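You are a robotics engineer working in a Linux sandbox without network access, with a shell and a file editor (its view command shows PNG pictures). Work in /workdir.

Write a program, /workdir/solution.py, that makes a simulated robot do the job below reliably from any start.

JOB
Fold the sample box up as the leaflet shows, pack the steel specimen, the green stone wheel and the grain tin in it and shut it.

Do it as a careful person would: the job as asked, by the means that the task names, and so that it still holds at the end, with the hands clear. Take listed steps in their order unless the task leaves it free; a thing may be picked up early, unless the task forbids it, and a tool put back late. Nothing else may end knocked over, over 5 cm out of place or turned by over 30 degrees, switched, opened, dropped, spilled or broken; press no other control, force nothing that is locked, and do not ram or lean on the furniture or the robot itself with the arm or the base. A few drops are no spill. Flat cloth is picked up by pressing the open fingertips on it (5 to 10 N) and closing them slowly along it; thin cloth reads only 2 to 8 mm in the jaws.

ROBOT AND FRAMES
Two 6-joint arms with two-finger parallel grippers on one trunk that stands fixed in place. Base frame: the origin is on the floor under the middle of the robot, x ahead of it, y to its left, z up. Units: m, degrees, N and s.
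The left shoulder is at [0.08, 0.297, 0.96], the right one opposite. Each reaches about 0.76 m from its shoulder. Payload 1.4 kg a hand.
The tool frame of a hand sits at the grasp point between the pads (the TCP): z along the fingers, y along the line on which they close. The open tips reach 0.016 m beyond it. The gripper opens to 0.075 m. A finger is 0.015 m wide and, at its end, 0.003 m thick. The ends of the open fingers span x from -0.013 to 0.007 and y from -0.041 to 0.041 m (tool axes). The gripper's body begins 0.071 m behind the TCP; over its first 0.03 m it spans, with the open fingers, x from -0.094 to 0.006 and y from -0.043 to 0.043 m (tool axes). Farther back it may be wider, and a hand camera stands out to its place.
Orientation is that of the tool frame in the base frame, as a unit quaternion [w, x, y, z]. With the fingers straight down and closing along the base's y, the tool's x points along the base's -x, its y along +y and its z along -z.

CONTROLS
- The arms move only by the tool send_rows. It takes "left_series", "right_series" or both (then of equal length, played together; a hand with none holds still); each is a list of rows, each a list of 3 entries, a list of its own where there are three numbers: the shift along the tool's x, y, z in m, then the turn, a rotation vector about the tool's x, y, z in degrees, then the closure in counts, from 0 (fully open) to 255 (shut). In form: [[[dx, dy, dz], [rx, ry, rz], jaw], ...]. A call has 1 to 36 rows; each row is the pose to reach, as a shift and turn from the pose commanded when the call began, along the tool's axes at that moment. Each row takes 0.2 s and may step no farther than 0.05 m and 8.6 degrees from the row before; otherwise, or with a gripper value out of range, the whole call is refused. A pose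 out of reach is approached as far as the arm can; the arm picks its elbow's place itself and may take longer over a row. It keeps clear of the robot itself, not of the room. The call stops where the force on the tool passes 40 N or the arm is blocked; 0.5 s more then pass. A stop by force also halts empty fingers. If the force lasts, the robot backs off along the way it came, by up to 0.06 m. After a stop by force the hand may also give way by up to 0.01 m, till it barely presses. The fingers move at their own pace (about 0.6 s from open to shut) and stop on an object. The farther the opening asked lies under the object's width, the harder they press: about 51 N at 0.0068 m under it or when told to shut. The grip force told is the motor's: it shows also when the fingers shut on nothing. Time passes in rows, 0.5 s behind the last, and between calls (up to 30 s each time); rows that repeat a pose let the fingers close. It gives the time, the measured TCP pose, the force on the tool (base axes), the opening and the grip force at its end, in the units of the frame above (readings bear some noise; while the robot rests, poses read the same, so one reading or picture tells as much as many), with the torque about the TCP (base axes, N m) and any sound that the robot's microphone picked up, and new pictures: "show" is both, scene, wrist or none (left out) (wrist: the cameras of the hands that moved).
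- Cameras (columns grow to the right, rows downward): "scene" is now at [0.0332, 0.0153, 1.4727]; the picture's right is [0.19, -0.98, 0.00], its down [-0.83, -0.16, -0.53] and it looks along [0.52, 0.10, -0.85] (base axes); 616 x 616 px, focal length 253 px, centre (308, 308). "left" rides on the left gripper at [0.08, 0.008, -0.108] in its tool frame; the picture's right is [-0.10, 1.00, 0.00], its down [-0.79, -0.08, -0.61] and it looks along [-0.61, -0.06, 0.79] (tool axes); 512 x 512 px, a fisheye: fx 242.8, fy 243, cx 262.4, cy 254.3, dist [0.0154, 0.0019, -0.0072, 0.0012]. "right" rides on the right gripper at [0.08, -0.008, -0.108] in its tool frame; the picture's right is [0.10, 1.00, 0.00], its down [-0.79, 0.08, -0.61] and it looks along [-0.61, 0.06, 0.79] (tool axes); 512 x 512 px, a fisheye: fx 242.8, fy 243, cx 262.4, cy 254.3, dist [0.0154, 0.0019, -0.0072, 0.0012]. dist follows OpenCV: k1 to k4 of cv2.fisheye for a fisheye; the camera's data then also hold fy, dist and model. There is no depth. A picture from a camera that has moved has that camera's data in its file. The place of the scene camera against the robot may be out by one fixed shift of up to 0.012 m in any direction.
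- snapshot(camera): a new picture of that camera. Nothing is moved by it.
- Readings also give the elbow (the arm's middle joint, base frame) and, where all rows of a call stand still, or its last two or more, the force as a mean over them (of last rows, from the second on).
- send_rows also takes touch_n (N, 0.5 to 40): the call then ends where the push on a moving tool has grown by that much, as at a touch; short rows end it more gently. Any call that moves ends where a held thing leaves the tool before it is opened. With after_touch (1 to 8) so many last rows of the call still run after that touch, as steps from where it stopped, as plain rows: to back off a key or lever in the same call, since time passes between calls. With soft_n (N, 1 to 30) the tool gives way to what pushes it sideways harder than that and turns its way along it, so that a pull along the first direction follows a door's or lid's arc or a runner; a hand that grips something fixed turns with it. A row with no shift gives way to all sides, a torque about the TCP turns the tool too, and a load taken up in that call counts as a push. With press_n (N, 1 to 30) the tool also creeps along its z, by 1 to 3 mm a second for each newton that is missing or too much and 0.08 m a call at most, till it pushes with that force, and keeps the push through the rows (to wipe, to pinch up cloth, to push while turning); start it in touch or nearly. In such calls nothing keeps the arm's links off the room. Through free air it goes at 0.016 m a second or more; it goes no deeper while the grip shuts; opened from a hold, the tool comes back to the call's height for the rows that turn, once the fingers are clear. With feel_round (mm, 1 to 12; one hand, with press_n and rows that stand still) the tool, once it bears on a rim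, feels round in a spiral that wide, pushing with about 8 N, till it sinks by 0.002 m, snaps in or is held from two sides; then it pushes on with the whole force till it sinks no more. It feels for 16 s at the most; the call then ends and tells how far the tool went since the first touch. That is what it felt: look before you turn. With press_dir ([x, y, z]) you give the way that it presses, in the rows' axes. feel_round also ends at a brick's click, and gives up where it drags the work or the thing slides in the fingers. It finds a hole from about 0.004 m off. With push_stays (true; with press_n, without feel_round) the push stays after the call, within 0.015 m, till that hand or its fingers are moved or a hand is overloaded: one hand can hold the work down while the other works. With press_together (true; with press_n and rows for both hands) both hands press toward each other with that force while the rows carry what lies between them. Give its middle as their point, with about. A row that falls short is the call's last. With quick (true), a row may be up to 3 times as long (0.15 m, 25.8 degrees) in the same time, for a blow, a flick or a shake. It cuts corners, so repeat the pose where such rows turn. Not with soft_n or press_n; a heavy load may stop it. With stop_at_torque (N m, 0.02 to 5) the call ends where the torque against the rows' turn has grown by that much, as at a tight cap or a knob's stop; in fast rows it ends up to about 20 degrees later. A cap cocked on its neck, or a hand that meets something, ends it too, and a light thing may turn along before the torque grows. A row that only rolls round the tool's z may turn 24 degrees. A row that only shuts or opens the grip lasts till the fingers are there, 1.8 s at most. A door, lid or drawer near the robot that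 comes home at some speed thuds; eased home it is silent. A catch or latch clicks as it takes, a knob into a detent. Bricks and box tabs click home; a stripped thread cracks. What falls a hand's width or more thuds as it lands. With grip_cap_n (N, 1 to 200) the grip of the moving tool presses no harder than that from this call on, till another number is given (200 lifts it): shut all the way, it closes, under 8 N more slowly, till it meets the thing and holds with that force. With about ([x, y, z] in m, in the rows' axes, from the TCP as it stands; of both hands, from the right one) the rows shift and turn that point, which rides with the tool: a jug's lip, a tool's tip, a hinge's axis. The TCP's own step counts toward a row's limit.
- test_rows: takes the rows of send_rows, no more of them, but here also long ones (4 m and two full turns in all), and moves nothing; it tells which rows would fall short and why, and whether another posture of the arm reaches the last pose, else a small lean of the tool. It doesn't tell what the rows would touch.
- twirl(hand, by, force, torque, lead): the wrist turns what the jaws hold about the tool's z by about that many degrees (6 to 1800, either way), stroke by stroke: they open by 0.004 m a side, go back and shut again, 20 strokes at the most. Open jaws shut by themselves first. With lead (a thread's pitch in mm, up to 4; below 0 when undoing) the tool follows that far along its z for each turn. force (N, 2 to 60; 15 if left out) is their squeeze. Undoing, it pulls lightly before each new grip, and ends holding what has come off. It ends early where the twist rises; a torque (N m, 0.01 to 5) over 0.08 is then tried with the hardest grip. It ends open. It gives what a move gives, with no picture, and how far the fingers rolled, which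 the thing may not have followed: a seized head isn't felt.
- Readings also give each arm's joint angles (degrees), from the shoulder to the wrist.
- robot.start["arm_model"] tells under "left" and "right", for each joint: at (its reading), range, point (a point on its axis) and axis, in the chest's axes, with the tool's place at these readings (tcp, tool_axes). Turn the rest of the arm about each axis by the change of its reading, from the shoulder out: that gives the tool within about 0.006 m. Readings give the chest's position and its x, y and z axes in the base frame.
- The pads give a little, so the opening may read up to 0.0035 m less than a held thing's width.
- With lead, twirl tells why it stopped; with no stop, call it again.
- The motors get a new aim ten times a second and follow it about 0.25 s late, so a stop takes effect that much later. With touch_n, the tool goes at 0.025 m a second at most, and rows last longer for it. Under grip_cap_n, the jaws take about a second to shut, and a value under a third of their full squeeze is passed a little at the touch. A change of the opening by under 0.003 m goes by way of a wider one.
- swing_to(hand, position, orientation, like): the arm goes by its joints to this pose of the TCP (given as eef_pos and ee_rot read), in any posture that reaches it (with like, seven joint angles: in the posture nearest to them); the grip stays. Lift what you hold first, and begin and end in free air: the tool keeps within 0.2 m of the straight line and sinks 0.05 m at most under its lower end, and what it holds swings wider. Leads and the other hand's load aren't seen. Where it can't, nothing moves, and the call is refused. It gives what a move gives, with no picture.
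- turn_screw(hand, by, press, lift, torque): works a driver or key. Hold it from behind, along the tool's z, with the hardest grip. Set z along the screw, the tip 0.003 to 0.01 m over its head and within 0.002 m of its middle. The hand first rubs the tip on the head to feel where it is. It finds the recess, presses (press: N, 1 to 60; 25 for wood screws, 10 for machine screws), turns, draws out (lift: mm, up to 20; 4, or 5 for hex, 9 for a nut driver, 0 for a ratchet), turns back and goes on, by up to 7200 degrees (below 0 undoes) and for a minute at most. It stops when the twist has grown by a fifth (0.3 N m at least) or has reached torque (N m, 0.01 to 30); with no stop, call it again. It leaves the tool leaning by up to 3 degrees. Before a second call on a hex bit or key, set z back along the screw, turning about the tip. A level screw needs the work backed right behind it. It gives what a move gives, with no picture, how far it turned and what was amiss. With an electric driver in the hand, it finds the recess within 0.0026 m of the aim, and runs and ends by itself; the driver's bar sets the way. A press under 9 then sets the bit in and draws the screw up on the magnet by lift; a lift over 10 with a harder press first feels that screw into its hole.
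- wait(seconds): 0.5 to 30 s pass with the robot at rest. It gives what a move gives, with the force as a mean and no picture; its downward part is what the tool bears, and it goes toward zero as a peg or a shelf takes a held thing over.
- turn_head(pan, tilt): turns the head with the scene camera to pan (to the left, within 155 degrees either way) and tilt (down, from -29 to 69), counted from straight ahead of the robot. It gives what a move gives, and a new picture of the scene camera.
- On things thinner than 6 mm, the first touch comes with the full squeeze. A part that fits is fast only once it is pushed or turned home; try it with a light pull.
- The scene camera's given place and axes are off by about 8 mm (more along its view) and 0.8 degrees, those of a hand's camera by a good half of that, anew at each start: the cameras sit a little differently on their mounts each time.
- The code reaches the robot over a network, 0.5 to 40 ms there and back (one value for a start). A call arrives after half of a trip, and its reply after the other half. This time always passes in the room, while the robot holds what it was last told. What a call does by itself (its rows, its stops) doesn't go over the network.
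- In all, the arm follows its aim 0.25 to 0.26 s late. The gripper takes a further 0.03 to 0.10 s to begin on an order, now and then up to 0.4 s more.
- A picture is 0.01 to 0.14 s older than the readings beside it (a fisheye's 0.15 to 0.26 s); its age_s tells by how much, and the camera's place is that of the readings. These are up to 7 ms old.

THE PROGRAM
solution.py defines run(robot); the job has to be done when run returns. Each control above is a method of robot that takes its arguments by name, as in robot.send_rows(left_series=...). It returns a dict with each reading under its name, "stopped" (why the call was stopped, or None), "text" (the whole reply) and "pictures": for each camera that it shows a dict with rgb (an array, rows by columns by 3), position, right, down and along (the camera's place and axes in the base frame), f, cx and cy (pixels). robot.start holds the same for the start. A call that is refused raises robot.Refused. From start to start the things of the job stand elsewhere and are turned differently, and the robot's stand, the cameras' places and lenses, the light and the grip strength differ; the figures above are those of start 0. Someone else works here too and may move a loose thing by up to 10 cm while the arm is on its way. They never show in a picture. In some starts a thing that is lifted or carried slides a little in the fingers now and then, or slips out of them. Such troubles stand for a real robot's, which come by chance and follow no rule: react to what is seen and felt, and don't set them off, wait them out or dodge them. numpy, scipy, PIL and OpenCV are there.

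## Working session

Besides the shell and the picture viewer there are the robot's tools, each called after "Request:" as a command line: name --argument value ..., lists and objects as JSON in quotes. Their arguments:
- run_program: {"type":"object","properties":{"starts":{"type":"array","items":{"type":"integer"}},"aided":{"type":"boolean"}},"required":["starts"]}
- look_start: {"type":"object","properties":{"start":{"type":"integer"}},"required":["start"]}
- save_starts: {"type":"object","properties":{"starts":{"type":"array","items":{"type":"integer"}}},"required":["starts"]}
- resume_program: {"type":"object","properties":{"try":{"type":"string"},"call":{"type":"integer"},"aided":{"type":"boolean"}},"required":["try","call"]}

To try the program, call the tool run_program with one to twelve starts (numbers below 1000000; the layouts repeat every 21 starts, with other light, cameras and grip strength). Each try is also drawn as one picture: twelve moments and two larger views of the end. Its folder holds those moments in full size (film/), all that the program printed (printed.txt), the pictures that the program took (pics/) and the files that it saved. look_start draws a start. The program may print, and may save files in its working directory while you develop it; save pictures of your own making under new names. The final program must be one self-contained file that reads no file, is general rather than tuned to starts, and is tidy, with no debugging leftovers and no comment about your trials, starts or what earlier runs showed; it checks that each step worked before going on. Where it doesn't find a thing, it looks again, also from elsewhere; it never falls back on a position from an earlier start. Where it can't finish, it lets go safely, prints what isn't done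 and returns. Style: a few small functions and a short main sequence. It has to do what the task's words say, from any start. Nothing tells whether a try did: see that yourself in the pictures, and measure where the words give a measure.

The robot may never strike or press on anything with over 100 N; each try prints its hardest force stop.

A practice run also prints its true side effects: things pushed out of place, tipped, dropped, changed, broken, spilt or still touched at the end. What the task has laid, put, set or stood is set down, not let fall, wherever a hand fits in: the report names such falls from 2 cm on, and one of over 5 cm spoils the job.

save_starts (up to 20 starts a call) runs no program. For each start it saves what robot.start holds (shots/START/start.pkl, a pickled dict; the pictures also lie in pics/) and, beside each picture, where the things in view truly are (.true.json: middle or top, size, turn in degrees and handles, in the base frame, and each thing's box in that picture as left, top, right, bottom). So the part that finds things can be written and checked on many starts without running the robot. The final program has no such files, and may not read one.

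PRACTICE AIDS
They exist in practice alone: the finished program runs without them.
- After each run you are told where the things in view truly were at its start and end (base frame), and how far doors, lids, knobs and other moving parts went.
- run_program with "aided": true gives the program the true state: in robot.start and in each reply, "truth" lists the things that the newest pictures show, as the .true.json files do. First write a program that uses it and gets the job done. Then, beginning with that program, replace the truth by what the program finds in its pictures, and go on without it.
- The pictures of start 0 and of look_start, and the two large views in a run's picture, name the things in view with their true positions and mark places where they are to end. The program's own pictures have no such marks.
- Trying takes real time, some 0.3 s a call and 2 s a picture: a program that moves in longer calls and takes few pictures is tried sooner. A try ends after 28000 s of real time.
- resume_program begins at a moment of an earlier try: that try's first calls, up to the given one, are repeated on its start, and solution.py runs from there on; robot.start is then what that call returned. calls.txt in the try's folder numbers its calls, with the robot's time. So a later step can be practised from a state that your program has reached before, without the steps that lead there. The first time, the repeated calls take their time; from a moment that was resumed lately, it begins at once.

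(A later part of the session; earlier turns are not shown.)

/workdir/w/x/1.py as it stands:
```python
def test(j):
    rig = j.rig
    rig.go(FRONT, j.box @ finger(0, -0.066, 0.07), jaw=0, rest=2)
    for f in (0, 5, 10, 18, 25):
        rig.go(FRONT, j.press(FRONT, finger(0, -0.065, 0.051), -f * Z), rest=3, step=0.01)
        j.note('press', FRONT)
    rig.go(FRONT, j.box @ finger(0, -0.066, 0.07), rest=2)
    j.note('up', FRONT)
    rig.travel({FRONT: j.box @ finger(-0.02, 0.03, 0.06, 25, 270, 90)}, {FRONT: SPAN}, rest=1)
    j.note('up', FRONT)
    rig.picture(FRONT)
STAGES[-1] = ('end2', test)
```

```bash
cd /workdir/w; cat mk.sh o.sh; wc -l src/*.py; cat src/a_geo.py
```

```text
#!/bin/bash
cd /workdir/w/src; cat a_geo.py b_rig.py $(ls c_*.py 2>/dev/null) d_job.py z_dev.py y_main.py ${1:+../x/$1.py} > /workdir/solution.py
#!/bin/bash
for d in $(ls -d /workdir/runs/* | tail -${1:-1}); do echo "## $d"; cat $d/out.txt | cut -c1-${2:-200}; done
  236 src/a_geo.py
  106 src/b_rig.py
  151 src/c_see.py
  136 src/c_zfind.py
   78 src/c_ztrack.py
  647 src/d_job.py
   17 src/y_main.py
   87 src/z_dev.py
 1458 total
"""Folds the sample box as the leaflet shows, packs the three goods and shuts it.

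All planning is done for a blank whose lid points to the robot's left; if it points
to the right, Rig mirrors the whole world. Poses are 4x4 matrices (or arrays of them).
Box frame: origin on the table under the middle of the base, y toward the lid.
"""
import itertools
import re

import cv2
import numpy as np
from numpy.linalg import inv, norm
from scipy.linalg import block_diag
from scipy.ndimage import median_filter
from scipy.optimize import least_squares
from scipy.spatial import ConvexHull
from scipy.spatial.transform import Rotation

TABLE = 0.74
CARD = 0.003
TIP = 0.016                       # the fingertips lie this far beyond the TCP
SPAN = 0.075                      # widest opening of the jaws
FRONT, BACK = "right", "left"     # the hands at the blank's front end and at its lid end
OTHER = {FRONT: BACK, BACK: FRONT}
X, Y, Z = np.eye(3)


class Trouble(Exception):
    """A step did not work out."""


# ---------------------------------------------------------------- poses

def shift(x=0.0, y=0.0, z=0.0):
    p = np.stack(np.broadcast_arrays(x, y, z), -1)
    T = np.zeros(p.shape[:-1] + (4, 4)) + np.eye(4)
    T[..., :3, 3] = p
    return T


def spin(axis, degrees):
    a = np.radians(degrees)
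    T = np.zeros(np.shape(a) + (4, 4)) + np.eye(4)
    i, j = ("xyz".index(axis) + 1) % 3, ("xyz".index(axis) + 2) % 3
    T[..., i, i] = T[..., j, j] = np.cos(a)
    T[..., j, i], T[..., i, j] = np.sin(a), -np.sin(a)
    return T


def twist(move, turn):
    T = shift(*np.moveaxis(move, -1, 0))
    T[..., :3, :3] = Rotation.from_rotvec(np.array(turn)).as_matrix()
    return T


def turn_of(T):
    return Rotation.from_matrix(T[:3, :3]).as_rotvec()


def apply(T, points):
    return np.asarray(points) @ np.swapaxes(T[..., :3, :3], -1, -2) + T[..., None, :3, 3]


def place(T, point=(0, 0, 0)):
    return T[..., :3, :3] @ np.asarray(point, float) + T[..., :3, 3]


def between(A, B, s):
    T = A @ twist((0, 0, 0), turn_of(inv(A) @ B) * s)
    T[:3, 3] = place(A) * (1 - s) + place(B) * s
    return T


def on_table(x, y, yaw):
    return shift(x, y, TABLE) @ spin("z", yaw)


def yaw_of(T):
    return np.degrees(np.arctan2(-T[..., 0, 1], T[..., 1, 1]))


def planar(T):
    return shift(T[0, 3], T[1, 3]) @ spin("z", yaw_of(T))


def finger(x, y, z, lean=0.0, toward=90.0, camera=180.0):
    """Tool with its tips at a point, leaning so that they point toward one heading,
    and with its camera toward another."""
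    tilt = spin("z", toward) @ spin("y", -np.asarray(lean, float)) @ spin("z", np.subtract(camera, toward))
    return shift(x, y, z) @ tilt @ spin("x", 180) @ shift(z=-TIP)


def pinch(u, v, slant, side):
    """Tool that pinches a panel from its free edge, in the panel's frame: tips at (u, v)."""
    T = np.eye(4)
    T[:3, :3] = np.c_[side * X, side * Z, -Y]
    return shift(u, v) @ spin("z", slant) @ T @ shift(z=-TIP)


# ---------------------------------------------------------------- the blank

def mirrored(half):
    return half + [(-u, v) for u, v in half[::-1]]


def handed(outline, sign):
    return [(sign * u, v) for u, v in outline[::sign]]


def ear(length):
    return [(22, 0), (22, length - 21), (12, length), (-22, length), (-22, 0)]


WING = [(60, 0), (55, 10), (45, 20.5), (33, 29), (17, 37), (-45, 37), (-60, 0)]

# name: parent, middle of the hinge (mm), heading away from it, outline about the hinge (mm)
SHEET = {
    "base": (None, (0, 0), 90, mirrored([(81.5, -71.5), (81.5, 71.5)])),
    "front wall": ("base", (0, -71.5), -90, mirrored([(82, 0), (82, 48.2)])),
    "wall top": ("front wall", (0, -119.7), -90, mirrored([(78.5, 0), (78, 6.7)])),
    "inner wall": ("wall top", (0, -126.4), -90, mirrored([(78, 0), (75.5, 44.6)])),
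    "back wall": ("base", (0, 71.5), 90, mirrored([(82, 0), (82, 48)])),
    "lid": ("back wall", (0, 119.5), 90, mirrored([(77, 0), (77, 132.9)])),
    "flap": ("lid", (0, 252.4), 90, mirrored([(69, 0), (56, 40)])),
}
for side, s in (("far", 1), ("near", -1)):
    SHEET[side + " side"] = ("base", (s * 81.5, 0), 90 - s * 90, mirrored([(68, 0), (68, 48)]))
    SHEET[side + " front ear"] = (side + " side", (s * 106, -68), -90, handed(ear(57.3), -s))
    SHEET[side + " back ear"] = (side + " side", (s * 106, 68), 90, handed(ear(55.3), s))
    SHEET[side + " wing"] = ("lid", (s * 77, 186), 90 - s * 90, handed(WING, s))
    SHEET[side + " tab"] = ("inner wall", (s * 45, -171), -90, mirrored([(17.5, 0), (16, 2.7)]))


PANELS = list(SHEET)
FLAT = {name: shift(x / 1000, y / 1000, CARD / 2) @ spin("z", heading - 90)
        for name, (_, (x, y), heading, _) in SHEET.items()}
HINGE = {name: inv(FLAT[parent]) @ FLAT[name] for name, (parent, *_) in SHEET.items() if parent}
CREASES = [name for name in HINGE if "tab" not in name]


def panel(name, folds):
    """Frame of a panel in the box frame: x along its hinge, y outward, z off its inner face."""
    if name == "base":
        return FLAT[name]
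    return panel(SHEET[name][0], folds) @ HINGE[name] @ spin("x", folds.get(name, 0))


def all_panels(folds):
    return np.stack(np.broadcast_arrays(*(panel(name, folds) for name in PANELS)), -3)


def corners(folds):
    return np.vstack([apply(panel(name, folds), [(u / 1000, v / 1000, 0) for u, v in SHEET[name][3]])
                      for name in SHEET])


# ---------------------------------------------------------------- the arms

SHOULDER = {"left": np.array([0.06, 0.3, 0.96]), "right": np.array([0.06, -0.3, 0.96])}
UPPER, LOWER, WRIST, ELBOW_SET = 0.264, 0.2522, 0.074, 13.76
STIFFNESS = np.radians([80, 80, 80, 10, 10, 10])      # N m per degree
LINKS = (((0, 0, 0), "z"), ((0.02, 0, 0), "y"), ((0, 0, 0.264), "y"),
         ((0.245, 0, 0.06), "y"), ((WRIST, 0, 0), "z"), ((0, 0, 0), "x"))
FLANGE = shift(0.1663, 0, -0.044) @ spin("y", 90)


def joints(hand, T):
    """Joint angles for tool poses, and how much of the arm's length is left over."""
    w = place(T @ inv(FLANGE)) - SHOULDER[hand]
    swing = np.degrees(np.arctan2(w[..., 1], w[..., 0]))
    R = spin("z", -swing) @ T
    pitch = np.arctan2(-R[..., 2, 2], R[..., 0, 2])
    yaw = np.degrees(np.arcsin(np.clip(R[..., 1, 2], -1, 1)))
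    R = spin("z", -yaw) @ spin("y", -np.degrees(pitch)) @ R
    roll = np.degrees(np.arctan2(R[..., 2, 1], R[..., 1, 1]))
    out = np.hypot(w[..., 0], w[..., 1]) - WRIST * np.cos(pitch) - 0.02
    up = w[..., 2] + WRIST * np.sin(pitch)
    bend = np.arccos(np.clip((out ** 2 + up ** 2 - UPPER ** 2 - LOWER ** 2) / (2 * UPPER * LOWER), -1, 1))
    lift = np.degrees(np.arctan2(out, up) - np.arctan2(LOWER * np.sin(bend), UPPER + LOWER * np.cos(bend)))
    elbow = np.degrees(bend) + ELBOW_SET - 90
    q = np.stack([swing, lift, elbow, np.degrees(pitch) - lift - elbow, yaw, roll], -1)
    return q, UPPER + LOWER - np.hypot(out, up)


def links(hand, q):
    """Frames of the six joints and of the tool."""
    frames = [shift(*SHOULDER[hand])]
    for i, (offset, axis) in enumerate(LINKS):
        frames.append(frames[-1] @ shift(*offset) @ spin(axis, q[..., i]))
    return frames[1:] + [frames[-1] @ FLANGE]


def bent(hand, T, errors):
    """Where a tool pose gets to when the joints are off by some degrees."""
    return links(hand, joints(hand, T)[0] + errors)[-1]


def pushing(hand, T, force, tip=(0, 0, TIP)):
    """The command under which the soft arm stands at T and pushes with a force."""
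    torque = [(np.cross(place(T, tip) - place(F), force) * F[..., :3, "xyz".index(axis)]).sum(-1)
              for F, (_, axis) in zip(links(hand, joints(hand, T)[0]), LINKS)]
    return bent(hand, T, np.stack(torque, -1) / STIFFNESS)


def balls(hand, T, opening=0.01):
    """Centres and radii of balls that cover the hand and the forearm."""
    body = [(-0.044, 0, z, 0.033) for z in (-0.185, -0.155, -0.125)]
    body += [(x, y, -0.086, 0.021) for x in (-0.078, -0.044, -0.01) for y in (-0.028, 0, 0.028)]
    body += [(0.039, 0, -0.137, 0.009), (0.066, 0, -0.126, 0.009), (0.088, 0, -0.118, 0.022)]
    body += [(x, s * (opening / 2 + y), z, r) for s in (-1, 1) for x, y, z, r in
             ((-0.01, 0.007, -0.03, 0.013), (-0.008, 0.01, -0.058, 0.016), (-0.045, 0.006, -0.05, 0.014),
              (-0.032, 0.004, -0.024, 0.009), (-0.066, 0.007, -0.06, 0.012))]
    body = np.array(body)
    frames = links(hand, joints(hand, T)[0])
    forearm = apply(frames[2], np.linspace((0, 0, 0), LINKS[3][0], 4))
    motor = apply(frames[3], [(WRIST, 0, 0.045), (WRIST, 0, 0.075)])
    return (np.concatenate([apply(T, body[:, :3]), forearm, motor], -2),
            np.r_[body[:, 3], 0.055, 0.045, 0.045, 0.05, 0.036, 0.036])


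def slack(hand, T, room, opening=0.01, other=None, solid=True):
    """How far tool poses are from the joint limits, the robot's body, the room and the other
    hand's poses, in degrees or millimetres, whichever is least."""
    q, spare = joints(hand, T)
    centres, radii = balls(hand, T, opening)
    ahead, height = centres[..., 0], centres[..., 2]
    gaps = [np.hypot(np.maximum(ahead - 0.155, 0), np.maximum(height - 0.895, 0)) - radii]
    if solid:
        gaps += [height - radii - TABLE + 0.015, room.to_things(centres) - radii + 0.01]
    if other is not None:
        theirs, their_radii = balls(OTHER[hand], other)
        squares = ((centres ** 2).sum(-1)[..., None] + (theirs ** 2).sum(-1)[..., None, :]
                   - 2 * centres @ np.swapaxes(theirs, -1, -2))
        gaps.append((np.sqrt(np.maximum(squares, 0)) - their_radii).min(-1) - radii - 0.008)
    limits = [88 - abs(q[..., 3]), 88 - abs(q[..., 4]), 118 - abs(q[..., 5]), 82 - q[..., 2], spare * 1000]
    return np.min(np.broadcast_arrays(*limits, *(g.min(-1) * 1000 for g in gaps)), 0)
```

```bash
cd /workdir/w; cat src/b_rig.py; cat src/y_main.py; cat src/z_dev.py
```

```text
# ---------------------------------------------------------------- the robot

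class Rig:
    """Moves the hands through poses, in the real world or in its mirror image."""

    def __init__(self, robot):
        self.robot, self.reply = robot, robot.start
        self.glass, self.real = np.eye(4), {FRONT: FRONT, BACK: BACK}
        self.errors = {hand: np.zeros(6) for hand in OTHER}     # true joint angles less their readings
        self.sent = {hand: self.reading(hand) for hand in OTHER}
        self.jaw = {hand: SPAN for hand in OTHER}

    def mirror(self):
        glass = np.diag([1.0, -1, 1, 1])
        self.glass, self.real = glass @ self.glass, {hand: self.real[OTHER[hand]] for hand in OTHER}
        self.sent = {hand: glass @ self.sent[OTHER[hand]] @ glass for hand in OTHER}
        self.jaw = {hand: self.jaw[OTHER[hand]] for hand in OTHER}

    def read(self, hand, what):
        return self.reply[f"{self.real[hand]}_{what}"]

    def reading(self, hand):
        w, x, y, z = self.read(hand, "ee_rot")
        T = twist(self.read(hand, "eef_pos"), Rotation.from_quat([x, y, z, w]).as_rotvec())
        return self.glass @ T @ self.glass

    def pose(self, hand):
        return bent(hand, self.reading(hand), self.errors[hand])

    def aim(self, hand):
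        return bent(hand, self.sent[hand], self.errors[hand])

    def force(self, hand):
        return self.glass[:3, :3] @ self.read(hand, "ft_force")

    def move(self, paths, jaws=None, step=0.03, turn=7.0, rest=0):
        """Takes the hands through their lists of poses, in step with each other. A hand's entry
        in jaws is one opening for the whole way, or one for each pose."""
        rows = {hand: list(zip(bent(hand, np.array(poses), -self.errors[hand]),
                               np.broadcast_to((jaws or {}).get(hand, self.jaw[hand]), len(poses))))
                for hand, poses in paths.items()}
        rows = {hand: found + found[-1:] * rest for hand, found in rows.items()}
        while any(rows.values()):
            rows = self.subdivide(rows, step, turn)
            done = self.send({hand: found[:36] for hand, found in rows.items()})
            rows = {hand: found[done:] for hand, found in rows.items()}

    def subdivide(self, goals, step, turn):
        rows = {hand: [(self.sent[hand], None)] for hand in goals}
        for goal in zip(*goals.values()):
            legs = [(rows[hand][-1][0], B, jaw) for hand, (B, jaw) in zip(goals, goal)]
            count = int(max(max(norm(place(A) - place(B)) / step, np.degrees(norm(turn_of(inv(A) @ B))) / turn)
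                            for A, B, _ in legs) - 1e-6) + 1
            for hand, (A, B, jaw) in zip(goals, legs):
                rows[hand] += [(between(A, B, (i + 1) / count), jaw) for i in range(count)]
        return {hand: found[1:] for hand, found in rows.items()}

    def send(self, rows):
        """Plays rows, and tells how many of them are done. Card that slides out of the jaws only interrupts."""
        series = {}
        for hand, found in rows.items():
            steps = [(self.glass @ inv(self.sent[hand]) @ T @ self.glass, jaw) for T, jaw in found]
            series[self.real[hand] + "_series"] = [
                [place(D).tolist(), np.degrees(turn_of(D)).tolist(), int(round(255 * (1 - jaw / SPAN)))]
                for D, jaw in steps]
        self.reply = self.robot.send_rows(**series)
        fault = self.reply["stopped"] or next((v for k, v in self.reply.items() if "out of reach" in k), None)
        for hand, found in rows.items():
            self.sent[hand], self.jaw[hand] = self.reading(hand) if fault else found[-1][0], found[-1][1]
        if not fault:
            return len(found)
        log('   ', fault[:90], [l[:150] for l in self.reply['text'].splitlines() if 'out of reach' in l])
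        open('stop.txt','a').write(self.reply['text']+'\n')
        if "left the tool" not in fault:
            raise Trouble(fault)
        return int(re.search(r"row (\d+)", fault)[1]) - 1

    def go(self, hand, *poses, jaw=None, **pace):
        self.move({hand: poses}, None if jaw is None else {hand: jaw}, **pace)

    def arch(self, hand, goal, count=6):
        """Poses on the way to a goal by way of the joints, nowhere lower than the straight line."""
        start, end = joints(hand, self.aim(hand))[0], joints(hand, goal)[0]
        s = np.linspace(0, 1, count + 1)[1:-1]
        way = links(hand, start + s[:, None] * (end - start))[-1]
        floor = self.aim(hand)[2, 3] * (1 - s) + goal[2, 3] * s
        way[:, 2, 3] = np.maximum(way[:, 2, 3], floor)
        return [*way, goal]

    def travel(self, goals, jaws=None, rest=0):
        self.move({hand: self.arch(hand, goal) for hand, goal in goals.items()}, jaws, step=0.045, turn=8.4, rest=rest)

    def wait(self, seconds):
        self.reply = self.robot.wait(seconds=seconds)

    def turn_head(self, pan, tilt):
        self.reply = self.robot.turn_head(pan=pan * self.glass[1, 1], tilt=tilt)

    def picture(self, camera):
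        name = self.real.get(camera, camera)
        shot = dict(self.robot.snapshot(camera=name)["pictures"][name])
        for key in ("position", "right", "down", "along"):
            shot[key] = self.glass[:3, :3] @ shot[key]
        return shot
def size_up(job):
    job.size_up()
    if 'sample box' in TRUTH:
        log('box off', truth_text(job)); job.bias = job.box @ inv(true_box(job.rig))
    log('errors', job.errors.round(1).tolist(), [len(m) for m in job.mounts.values()])
STAGES = [('size', size_up), ('set out', lambda j: j.set_out()), ('handle', lambda j: j.take_handle())]
STAGES += [(n, lambda j, n=n: j.fold_side(n)) for n in ('far side', 'near side')]
STAGES += [(n, lambda j, n=n: j.fold_ear(n)) for n in ('near back ear', 'far back ear')]
STAGES += [('set', lambda j: j.flatten_front())]
STAGES += [(n, lambda j, n=n: j.fold_ear(n)) for n in ('near front ear', 'far front ear')]
STAGES += [('end', lambda j: j.raise_front()), ('roll', lambda j: j.roll_over())]
STAGES += [('seat', lambda j: j.seat())]
STAGES += [(n, lambda j, n=n: j.fold_lid_part(n)) for n in ('far wing', 'near wing', 'flap')]
STAGES += [('free', lambda j: j.let_go())] + [(n, lambda j, n=n: j.pack(n)) for n in SIZES]
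STAGES += [('shut', lambda j: j.shut())]
STAGES += [('end2', lambda j: j.rig.picture('scene'))]
def run(robot): staged(robot, STAGES)


# ---------------------------------------------------------------- development only
import pickle, glob, os, builtins, traceback, copy
np.set_printoptions(suppress=True, precision=3, linewidth=200)
_out = open('out.txt', 'w')
def log(*a): builtins.print(*a, file=_out, flush=True)
TRUTH = {}; SEEN = {}
SHORT = {'far side':'S','near side':'s','far front ear':'Ef','near front ear':'ef','far back ear':'Eb','near back ear':'eb','front wall':'F','wall top':'T','inner wall':'I','back wall':'B','lid':'lid','flap':'flap','far wing':'W','near wing':'w'}
class Spy:
    def __init__(s, robot): s._r = robot; s.start = robot.start; s.Refused = robot.Refused; s.n = 0; s.absorb(robot.start)
    def absorb(s, r):
        for t in r.get('truth', []) or []: TRUTH[t['name']] = t
        for l in r.get('text', '').splitlines():
            if re.search('sound|hear|click|thud|microph', l): log('   SOUND', l[:200], [k for k in r if re.search('sound|hear|click', k)])
    def __getattr__(s, name):
        def f(**k):
            r = getattr(s._r, name)(**k); s.n += 1; s.absorb(r); return r
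        return f
def true_box(rig):
    t = TRUTH['sample box']; return rig.glass @ on_table(t['centre'][0], t['centre'][1], t['yaw']) @ rig.glass @ (spin('z', 180) if rig.glass[1, 1] < 0 else np.eye(4))
def true_folds(rig):
    far, near = ('right', 'left') if rig.glass[1, 1] > 0 else ('left', 'right')
    names = {n: 'sample box ' + n.replace('far', far).replace('near', near).replace('wing', 'lid wing').replace('flap', 'lid flap') for n in SHORT}
    return {n: TRUTH[k]['now'] for n, k in names.items() if k in TRUTH}
LAST = {}
def truth_text(self):
    if 'sample box' not in TRUTH: return ''
    t = TRUTH['sample box']; D = inv(self.box) @ self.__dict__.get('bias', np.eye(4)) @ true_box(self.rig)
    s = " box(%d %d) y%d z%d t%s " % (*(place(D)[:2] * 1000).round(), round(yaw_of(D)), round((t['centre'][2] - 0.741) * 1000), t['tilt'])
    for n, a in true_folds(self.rig).items():
        if abs(a - LAST.get(n, 0)) > 0.8 + 0.02 * abs(a): s += f"{SHORT[n]}={a:.0f} "; LAST[n] = a
    return s
def note(self, tag, hand, tip=(0, 0, TIP)):
    rig = self.rig
    log(f"{tag:6s} t={rig.reply['t']:.0f} {hand[0]} (%d %d %.1f) F(%.1f %.1f %.1f) w={rig.read(hand, 'width') * 1000:.1f} g={rig.read(hand, 'grip_force'):.0f}" % (*(place(inv(self.box) @ rig.pose(hand), tip) * 1000).round(1), *(rig.force(hand) @ self.box[:3, :3])) + truth_text(self))
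Job.note = note
def debug(self, hand, view, scene, mean, p, hands, found, missed):
    img = view.shot['rgb'].copy()
    for q, cols in ((mean, ((255, 255, 0),) * 2), (p, ((255, 0, 0), (0, 0, 255)))):
        _, _, px, _, oc = visible_edges(view, scene(q), hands)
        for x, o in zip(px, oc): cv2.circle(img, (int(x[0] * 8 + .5), int(x[1] * 8 + .5)), 7, cols[int(o)], -1, cv2.LINE_AA, 3)
    tag = f"{self.rig.robot.n:03d}"
    cv2.imwrite(f"fit_{tag}.jpg", img[..., ::-1])
    pickle.dump(dict(shot=view.shot, hand=hand, job={k: v for k, v in self.__dict__.items() if k not in ('rig', 'room')}, rig={k: v for k, v in self.rig.__dict__.items() if k != 'robot'}, truth=TRUTH, loose=self.last_loose), open(f'look_{tag}.pkl', 'wb'))
    tf = true_folds(self.rig)
    self.said = f"look{tag} {hand[0]} {found.sum():.0f}/{missed.sum():.0f} d(%d %d %d|%.0f %.0f %.0f) " % (*(p[12:15] * 1000).round(), *np.degrees(p[15:18])) + ' '.join(f"{SHORT[n]}:{a:.0f}/{tf.get(n, np.nan):.0f}" for n, a in zip(CREASES, p[24:]) if n in (self.last_loose or {}) or abs(a - tf.get(n, a)) > 4)
Tracker.debug = debug
_adjust = Tracker.adjust
def dev_adjust(self, hand, view, loose):
    self.last_loose = loose
    if not getattr(self.rig.robot._r, 'real', True):
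        if 'front wall' in loose and not self.folds['front wall']: self.folds['front wall'] = 8
        return True
    r = _adjust(self, hand, view, loose)
    log(self.said + ('' if r else ' FAILED') + truth_text(self))
    return r
Tracker.adjust = dev_adjust
def said_good(self, name, pose, found):
    s = f'good {name[:5]} {found:.2f}'
    if pose is not None:
        s += ' at (%.3f %.3f)' % tuple(place(pose)[:2])
        if name in TRUTH:
            t = TRUTH[name]; g = self.rig.glass
            s += ' off (%d %d)' % tuple(1000 * (place(pose) - g[:3, :3] @ t['centre'])[:2]) + (' y%d' % ((yaw_of(pose) - g[1, 1] * t['yaw'] + 90) % 180 - 90) if name == STEEL else '')
    log(s)
Job.said_good = said_good
def staged(robot, stages):
    spy = Spy(robot); rig = Rig(spy); first = 0
    try:
        if robot.start['t'] > 0:
            for f in sorted(glob.glob('/workdir/runs/*/stage_*.pkl'), key=os.path.getmtime)[::-1]:
                c = pickle.load(open(f, 'rb'))
                if abs(c['t'] - robot.start['t']) < 0.06 and np.allclose(c['pos'], robot.start['left_eef_pos'], atol=0.001): break
            else: raise SystemExit('no checkpoint')
            first = [n for n, _ in stages].index(c['name']); spy.n = c['n']; rig.__dict__.update(c['rig']); TRUTH.update({**c['truth'], **TRUTH})
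            job = Job(rig); job.room = Room.__new__(Room); job.room.__dict__.update(c['room'] or {}); job.__dict__.update(c['job'])
            if 'end' in (c['room'] or {}): job.room.__dict__.update(edge=0.16, left=0.55, right=-0.56, leaflet=on_table(0.60, 0.085, -17), goods={})
        else: job = Job(rig)
        for name, f in stages[first:]:
            if getattr(robot, 'real', True): rig.wait(0.5)
            pickle.dump(dict(name=name, n=spy.n, t=rig.reply['t'], pos=rig.reply['left_eef_pos'], truth=TRUTH, room=job.room and job.room.__dict__, rig={k: v for k, v in rig.__dict__.items() if k not in ('robot', 'reply')}, job={k: v for k, v in job.__dict__.items() if k not in ('rig', 'room')}), open(f'stage_{spy.n:03d}.pkl', 'wb'))
            log(f'==== {name} (call {spy.n})'); f(job)
    except Trouble as e:
        log('TROUBLE', e, [l.split(', ', 1)[1] for l in traceback.format_exc().splitlines() if l.startswith('  File')][2:]); rig.picture('scene')
    except Exception:
        log(traceback.format_exc())
```

```bash
cd /workdir/w; sed -n 1,330p src/d_job.py
```

```text
# ---------------------------------------------------------------- where to work

PARKED = {FRONT: finger(0.30, -0.40, 0.95, camera=180), BACK: finger(0.30, 0.40, 0.95, camera=180)}
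ASIDE = {FRONT: finger(0.13, -0.60, 0.97, camera=105), BACK: finger(0.13, 0.60, 0.97, camera=255)}
ENOUGH = 22
WALL = -0.0682                       # middle of the finished front wall
LIFT = 0.07                          # the goods are looked at and carried at this height
SLOTS = {STEEL: (0, 0.038), WHEEL: (-0.033, -0.012), TIN: (0.033, -0.012)}
TRAY = {"front wall": 89.5, "wall top": 86, "inner wall": 93.5, "far side": 89, "near side": 89,
        "far front ear": 90, "near front ear": 90}
CORNER = (0.007, -SPAN / 2, TIP)     # of the front hand's trailing finger


def tipped(angle):
    """The tray tipped forward on the foot of its front wall."""
    return shift(y=-0.073) @ spin("x", angle) @ shift(y=0.073)


class Job(Tracker):
    def __init__(self, rig):
        super().__init__(rig)
        self.room = None
        self.handle = None        # pose of the front hand in the box frame while it holds the box
        self.weight = 7           # newtons with which it then presses down

    def survey(self):
        """A picture of the whole table, with the arms out of the way."""
        self.rig.travel(ASIDE, dict.fromkeys(OTHER, SPAN), rest=1)
        return self.view("scene")

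    def size_up(self):
        """Finds the blank, the room and the goods, and learns the errors of the arms and the scene camera."""
        self.rig.turn_head(0, 60)
        for _ in range(2):
            view = self.survey()
            self.box, found = find_box(view, self.folds, MIDDLE, (0.22, 0.36))
            log("blank", place(self.box), yaw_of(self.box), found)
            if abs(yaw_of(self.box)) < 90:
                break
            self.rig.mirror()
        self.room = Room(view)
        for hand in OTHER:
            self.calibrate(hand)
        view = self.survey()
        seen, _ = find_box(view, self.folds, place(self.box)[:2], (0.05, 0.05), yaw_of(self.box), 8)
        self.scene_error = shift(*(place(self.box) - place(seen))[:2])
        log("scene error", place(self.scene_error))
        view.pose = self.scene_error @ view.pose
        self.room = Room(view)
        for name in SIZES:
            pose, found = find_good(view, name, MIDDLE, (0.3, 0.65))
            self.said_good(name, pose, found)
            if found > 0.3:
                self.room.goods[name] = pose

    def lookouts(self, hand, count):
        """Unlike poses from which a hand's camera sees much of the flat blank."""
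        rng, n = np.random.default_rng(0), 2500
        middle = place(self.box, (0, 0.06, 0))
        poses = finger(*rng.uniform((0.25, middle[1] - 0.3, 0.82, 0, 0, 0),
                                    (0.5, middle[1] + 0.3, 0.9, 50, 360, 360), (n, 6)).T)
        rim = apply(inv(poses @ shift(0.08, 0, -0.108) @ spin("y", -25)), apply(self.box, corners({})))
        good = ((rim[..., 2] > 0.7 * norm(rim, axis=-1)) & (norm(rim, axis=-1) < 0.4)).mean(-1)
        good[slack(hand, poses, self.room, SPAN, PARKED[OTHER[hand]]) < 25] = 0
        poses = poses[np.argsort(-good)[:120]]
        q = joints(hand, poses)[0] * (1, 1, 1, 1, 1, 0.5)
        chosen = [0]
        while len(chosen) < count:
            chosen.append(np.argmax(norm(q[:, None] - q[chosen], axis=-1).min(1)))
        return poses[sorted(chosen, key=lambda i: q[i, 5])]

    def calibrate(self, hand):
        """Learns the errors of an arm's joints from views of the blank."""
        fits = 0
        for pose in self.lookouts(hand, 5):
            self.rig.travel({hand: pose}, {hand: SPAN}, rest=1)
            fits += self.look(hand, moved=True)
        self.rig.travel({hand: PARKED[hand]})
        if fits < 2:
            raise Trouble("the blank could not be measured")

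    def station(self, poses, near=None, openings=None):
        """A pose for the box on the table from which the hands can take pairs of poses
        (front hand, back hand; box frame), and not far from where it is."""
        near = self.box if near is None else near
        x, y, yaw = (g.ravel() for g in np.meshgrid(
            np.arange(0.26, 0.5, 0.015), np.arange(-0.28, 0.22, 0.03), np.arange(-35, 50, 7.0)))
        boxes = on_table(*(np.r_[g, now] for g, now in ((x, near[0, 3]), (y, near[1, 3]), (yaw, yaw_of(near)))))
        rim = apply(boxes, rim_points(self.folds)[::6])
        score = 1000 * np.min([self.room.to_things(rim).min(-1), self.room.left - rim[..., 1].max(-1) + 0.03,
                               self.room.to_brink(apply(boxes, [(0, 0.04, 0), (0, -0.08, 0)])).min(-1) - 0.04], 0)
        for front, back, *rest in poses:
            solid = not rest or rest[0]
            live = score > 0
            A = None if front is None else boxes[live] @ front
            for hand, T, other in ((FRONT, A, None), (BACK, None if back is None else boxes[live] @ back, A)):
                if T is not None:
                    score[live] = np.minimum(score[live], slack(hand, T, self.room, other=other if solid else None,
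                                                                solid=solid))
        cost = 40 * norm(place(boxes) - place(near), axis=-1) + 0.1 * abs(yaw_of(boxes) - yaw_of(near))
        best = np.argmax(np.minimum(score, ENOUGH) - cost)
        log("station", place(boxes[best])[:2], yaw_of(boxes[best]).round(), "slack", score[best].round())
        if score[best] <= 0:
            raise Trouble("no room to work on the box")
        return boxes[best]

    # ------------------------------------------------------------ moving the goods

    def plan_transfer(self, name, pose, goals, costs):
        """The best hand and grip to take one of the goods from a pose to one of several others.
        Returns the hand, its pose at the thing, the grip, and the goal."""
        sources = pose @ spin("z", np.arange(0, 360, 180 if name == STEEL else 15))
        options, opening = [], SIZES[name][1] + 0.012
        for hand in OTHER:
            for lean, heading in itertools.product((-25, -12, 0, 12, 24, 36), (0, 90) if name == STEEL else (0,)):
                grip = finger(0, 0, 0.004 + abs(lean) / 6000, lean, heading + 180, heading)
                opening = SIZES[name][heading == 0] + 0.01

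                def scores(poses, opening):
                    tools = poses @ grip
                    tips = apply(tools, [(0, s * (opening / 2 + 0.004), TIP) for s in (-1, 1)])
                    free = np.min([slack(hand, tools, self.room, opening), slack(hand, shift(z=LIFT) @ tools, self.room),
                                   self.off_box(tools, opening) * 2, self.room.to_things(tips).min(-1) * 1000 + 4], 0)
                    return np.minimum(free, ENOUGH) - 0.02 * abs(joints(hand, tools)[0][:, 5])

                taking, leaving = scores(sources, SPAN), scores(goals, opening) - costs
                worth = min(taking.max(), leaving.max() + 5) + 0.3 * leaving.max() - 0.15 * abs(lean) - heading / 30
                options.append((worth, taking.max(), hand, sources[taking.argmax()] @ grip, grip, goals[leaving.argmax()], lean, heading, leaving.max()))
        best = max(options, key=lambda option: option[0])
        log("transfer", name, best[2], "lean", best[6], best[7], "slack", best[1].round(), best[8].round(), "to", place(best[5]))
        return best[2:6]

    def pick_up(self, name, goals, costs):
        """Looks at one of the goods from above, again if it has moved, and grips it."""
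        rig, pose = self.rig, self.room.goods.pop(name, None)
        for attempt in range(8):
            if pose is None:
                pose, found = find_good(self.survey(), name, MIDDLE, (0.3, 0.65))
                self.said_good(name, pose, found)
            if pose is None:
                continue
            hand, tool, grip, goal = self.plan_transfer(name, pose, goals, costs)
            if norm(place(rig.aim(hand)) - place(tool)) > 0.15:
                rig.travel({OTHER[hand]: PARKED[OTHER[hand]], hand: shift(z=0.13) @ tool}, {hand: SPAN})
            rig.travel({hand: shift(z=LIFT) @ tool}, {hand: SPAN}, rest=1)
            seen, found = find_good(self.view(hand), name, place(pose)[:2], (0.12, 0.12))
            self.said_good(name, seen, found)
            pose, before = (seen if found > 0.45 else None), pose
            if pose is None or norm(place(pose) - place(before)) > 0.02:
                continue
            if name == STEEL:
                tool = pose @ spin("z", 180 * round(yaw_of(inv(pose) @ tool @ inv(grip)) / 180)) @ grip
            else:
                tool = shift(*(place(pose) - place(before))) @ tool
            rig.go(hand, shift(z=0.035) @ tool, shift(z=-0.002) @ tool, step=0.02, rest=1)
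            rig.go(hand, shift(z=-0.002) @ tool, jaw=0, rest=3)
            self.note("grip", hand)
            rig.go(hand, shift(z=LIFT) @ tool, step=0.02)
            self.note("lift", hand)
            if rig.read(hand, "width") > 0.012:
                return hand, grip, goal
            pose = before
        raise Trouble(f"the {name} could not be picked up")

    def set_down(self, hand, name, tool):
        """Lowers what the hand holds till it bears, and lets go. Tells whether it was still held."""
        rig = self.rig
        rig.go(hand, shift(z=LIFT) @ tool, shift(z=0.02) @ tool, step=0.02)
        rig.go(hand, pushing(hand, tool, -2 * Z), step=0.008, rest=1)
        self.note("set", hand)
        width = rig.read(hand, "width")
        rig.go(hand, rig.aim(hand), rig.aim(hand), tool, shift(z=LIFT) @ tool, jaw=min(width + 0.012, SPAN), step=0.02)
        return width > 0.012

    def clear_table(self, goal):
        """Puts aside the goods that lie where the blank will be slid about."""
        poses = [between(self.box, goal, s) for s in (0, 0.5, 1)]
        poses += [on_table(0.37, y, yaw) for y in (-0.08, 0.12) for yaw in (-12, 20)]
        swept = apply(np.array(poses), np.r_[corners({}), [(0, -0.23, 0)]]).reshape(-1, 3)
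        sides = ConvexHull(swept[:, :2]).equations

        def clearance(points):
            return (points[..., :2] @ sides[:, :2].T + sides[:, 2]).max(-1)

        for name, pose in list(self.room.goods.items()):
            spots = grid((*MIDDLE, TABLE), (0.24, 0.6, 0), (0.03, 0.03, 1)).reshape(-1, 3)
            spots = spots[(self.room.to_brink(spots) > 0.055) & (self.room.to_things(spots, name) > 0.065)
                          & (clearance(spots) > clearance(place(pose)) + 0.025)]
            log("clearance", name, clearance(place(pose)))
            if clearance(place(pose)) > 0.035 or not len(spots):
                continue
            costs = 25 * norm(spots - place(pose), axis=-1) + 300 * np.maximum(0.07 - clearance(spots), 0)
            spots, costs = spots[np.argsort(costs)[:25]], np.sort(costs)[:25] - costs.min()
            goals = shift(*spots.T)[:, None] @ spin("z", np.arange(0, 360, 45))
            for _ in range(4):
                hand, grip, spot = self.pick_up(name, goals.reshape(-1, 4, 4), costs.repeat(8))
                self.rig.travel({hand: shift(z=LIFT) @ spot @ grip})
                if self.set_down(hand, name, spot @ grip):
                    self.room.goods[name] = spot
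                    break

    def pack(self, name):
        x, y = SLOTS[name]
        slots = shift(x, y, CARD) @ spin("z", np.arange(0, 360, 180 if name == STEEL else 15))
        for _ in range(4):
            hand, grip, slot = self.pick_up(name, self.box @ slots, 0)
            slot = inv(self.box) @ slot
            self.rig.travel({hand: shift(z=LIFT) @ self.box @ slot @ grip}, rest=1)
            self.loosen(0.004, 2)
            if self.rig.read(hand, "width") > 0.012 and self.look(hand, moved=True):
                pass
            if self.set_down(hand, name, self.box @ slot @ grip):
                return
        raise Trouble(f"the {name} is not in the box")

    # ------------------------------------------------------------ holding the box

    def first_station(self):
        edge = [shift(0, -0.0375) @ finger(0, -0.171 + 0.075, z, 12) for z in (0, 0.05)]
        edge += [finger(0, y, z, 52) @ shift(y=SPAN / 2) for y, z in ((-0.196, 0.025), (-0.183, 0.002), (-0.15, 0.004))]
        goods, self.room.goods = self.room.goods, {}
        goal = self.station([(T, finger(0, 0.05, CARD, 25, 300, 200)) for T in edge]
                            + [(finger(0, -0.15, -0.01, 64), None, False)])
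        self.room.goods = goods
        return goal

    def drag(self, goal):
        """Both hands press on the flat blank and slide it toward a goal."""
        rig, spots = self.rig, {FRONT: (0, -0.1, CARD), BACK: (0, 0.12, CARD)}
        ends = {hand: [place(box, spot) for box in (self.box, goal)] for hand, spot in spots.items()}
        tools = {FRONT: self.hold_pose(FRONT, ends[FRONT], [np.array([finger(*p, 20, 270) for p in ends[BACK]])[:, None]])}
        tools[BACK] = self.hold_pose(BACK, ends[BACK], [tools[FRONT][:, None]])
        rig.travel({hand: shift(z=0.05) @ tools[hand][0] for hand in OTHER}, dict.fromkeys(OTHER, 0), rest=1)
        before = self.box
        self.loosen(0.003, 1)
        if self.look(FRONT, moved=True) and norm(place(self.box) - place(before)) > 0.015:
            return
        paths = {}
        for hand, (start, end) in tools.items():
            way = place(end) - place(start)
            down, along = -6 * Z, 4 * way / (norm(way) + 0.01)
            paths[hand] = [start, pushing(hand, start, down), *(pushing(hand, T, down + along) for T in (start, between(start, end, 0.5), end)),
                           pushing(hand, end, down)]
        rig.move(paths, step=0.012, rest=1)
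        for hand in OTHER: self.note("drag", hand)
        rig.move({hand: [end, shift(z=0.07) @ end] for hand, (_, end) in tools.items()}, step=0.02, rest=1)
        self.lies_at(between(before, goal, 0.85), 0.02, 5)
        self.look(FRONT, moved=True)
        self.look(BACK, moved=True)

    def set_out(self):
        """Clears the table and brings the blank to where its inner wall can be lifted."""
        self.clear_table(self.first_station())
        for _ in range(6):
            goal = self.first_station()
            if norm(place(goal) - place(self.box)) < 0.012 and abs(yaw_of(inv(goal) @ self.box)) < 5:
                return
            self.drag(goal)

    def off_box(self, T, opening=0.0):
        """How many millimetres the wedge of a hand's fingers keeps from the box's raised edges."""
        rim = rim_points(self.folds)
        x, y, z = np.moveaxis(apply(inv(T) @ self.box, rim[rim[:, 2] > 0.012]), -1, 0)
        up = TIP - z
        faces = [x - 0.007, -up, (-x - 0.013 - 0.85 * up) / 1.31, (abs(y) - opening / 2 - 0.003 - 0.32 * up) / 1.05]
        return 1000 * (np.max(faces, 0).min(-1, initial=1) - CARD / 2)

    def hold_pose(self, hand, points, busy):
        """Poses in which a hand's shut fingers press on points of the room, clear of the other hand's poses."""
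        lean, toward, camera = (g.ravel() for g in np.meshgrid((0, 10, 20, 30, 38), range(0, 360, 30), range(0, 360, 30)))
        ways = np.array([finger(*point, lean, toward, camera) for point in points])
        score = np.min([slack(hand, shift(z=up) @ ways, self.room, other=T) for T in busy for up in (0, 0.06)]
                       + [self.off_box(ways) + 12, slack(hand, pushing(hand, ways, -14 * Z), None, solid=False) + 8], (0, 1))
        best = np.argmax(np.minimum(score, 35) - 0.1 * lean - 0.02 * abs(joints(hand, ways[0])[0][:, 5]))
        log("hold", lean[best], toward[best], camera[best], "slack", score[best].round())
        return ways[:, best]

    def press(self, hand, T, force, tip=(0, 0, TIP)):
        """Command for a pose and a force that are given in the box frame."""
        return pushing(hand, self.box @ T, self.box[:3, :3] @ force, tip)

    def holding(self, box):
        """Command of the front hand that keeps the box down on the table at a pose."""
        return pushing(FRONT, box @ self.handle, -self.weight * Z)

    def carry(self, goal, back=None, end=None):
        """Slides the box to a goal, its front a little off the table."""
        way = [shift(z=0.01) @ between(self.box, goal, s) @ self.handle for s in np.linspace(0, 1, 4)]
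        paths = {FRONT: [*way, self.holding(goal) if end is None else end]}
        if back is not None:
            paths[BACK] = self.rig.arch(BACK, back, 5)
        self.rig.move(paths, step=0.035, turn=8)
        self.follow()

    def follow(self):
        self.lies_at(self.rig.pose(FRONT) @ inv(self.handle))

    def look_held(self, loose):
        """Looks at the box that the front hand holds on the table, and learns how it is held."""
        found = self.look(BACK, loose)
        if found:
            self.handle = planar(inv(self.box) @ self.rig.pose(FRONT) @ inv(self.handle)) @ self.handle
        return found

    def blade(self, y, z, lean, push=0.0, lift=0.0, cock=0.0):
        """The front hand's trailing finger at a point; cocked, one corner is both lowest and foremost."""
        T = shift(-0.005, y, z) @ spin("z", -15 * cock) @ spin("y", -8 * cock) @ finger(0, 0, 0, lean)
        return self.press(FRONT, T @ shift(-CORNER[0], -CORNER[1]), (0, push, lift), CORNER)

    def lift_edge(self, angles, push=5.0):
        """Presses a corner of the finger against the inner wall's cut edge and takes that through some angles."""
        rig, blade, edge, tip = self.rig, self.blade, -0.171, CORNER

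        def raised(angle):
            c, s, spring = np.cos(np.radians(angle)), np.sin(np.radians(angle)), min(1.2, angle / 10)
            return blade(edge + 0.091 * (1 - c), floor + 0.091 * s, 12, push * c + spring * s, spring * c - push * s, 1)

        rig.go(FRONT, blade(edge - 0.01, 0.012, 12, cock=1), blade(edge - 0.009, 0, 12, 0, -3, 1), step=0.02)
        floor = place(inv(self.box) @ rig.pose(FRONT), CORNER)[2]
        rig.go(FRONT, blade(edge, floor, 12, 3, -3.5, 1), blade(edge, floor, 12, push + 1.5, -3.5, 1), step=0.008)
        self.note("push", FRONT, tip)
        rig.go(FRONT, *map(raised, angles), step=0.012)
        self.note("top", FRONT, tip)
        last = min(angles[-1], 14)
        rig.go(FRONT, *map(raised, np.linspace(angles[-1], last, 4)), blade(edge - 0.015, 0.0016 * last, 12, cock=1), step=0.012)
        self.note("off", FRONT, tip)

    def bend_up(self):
```

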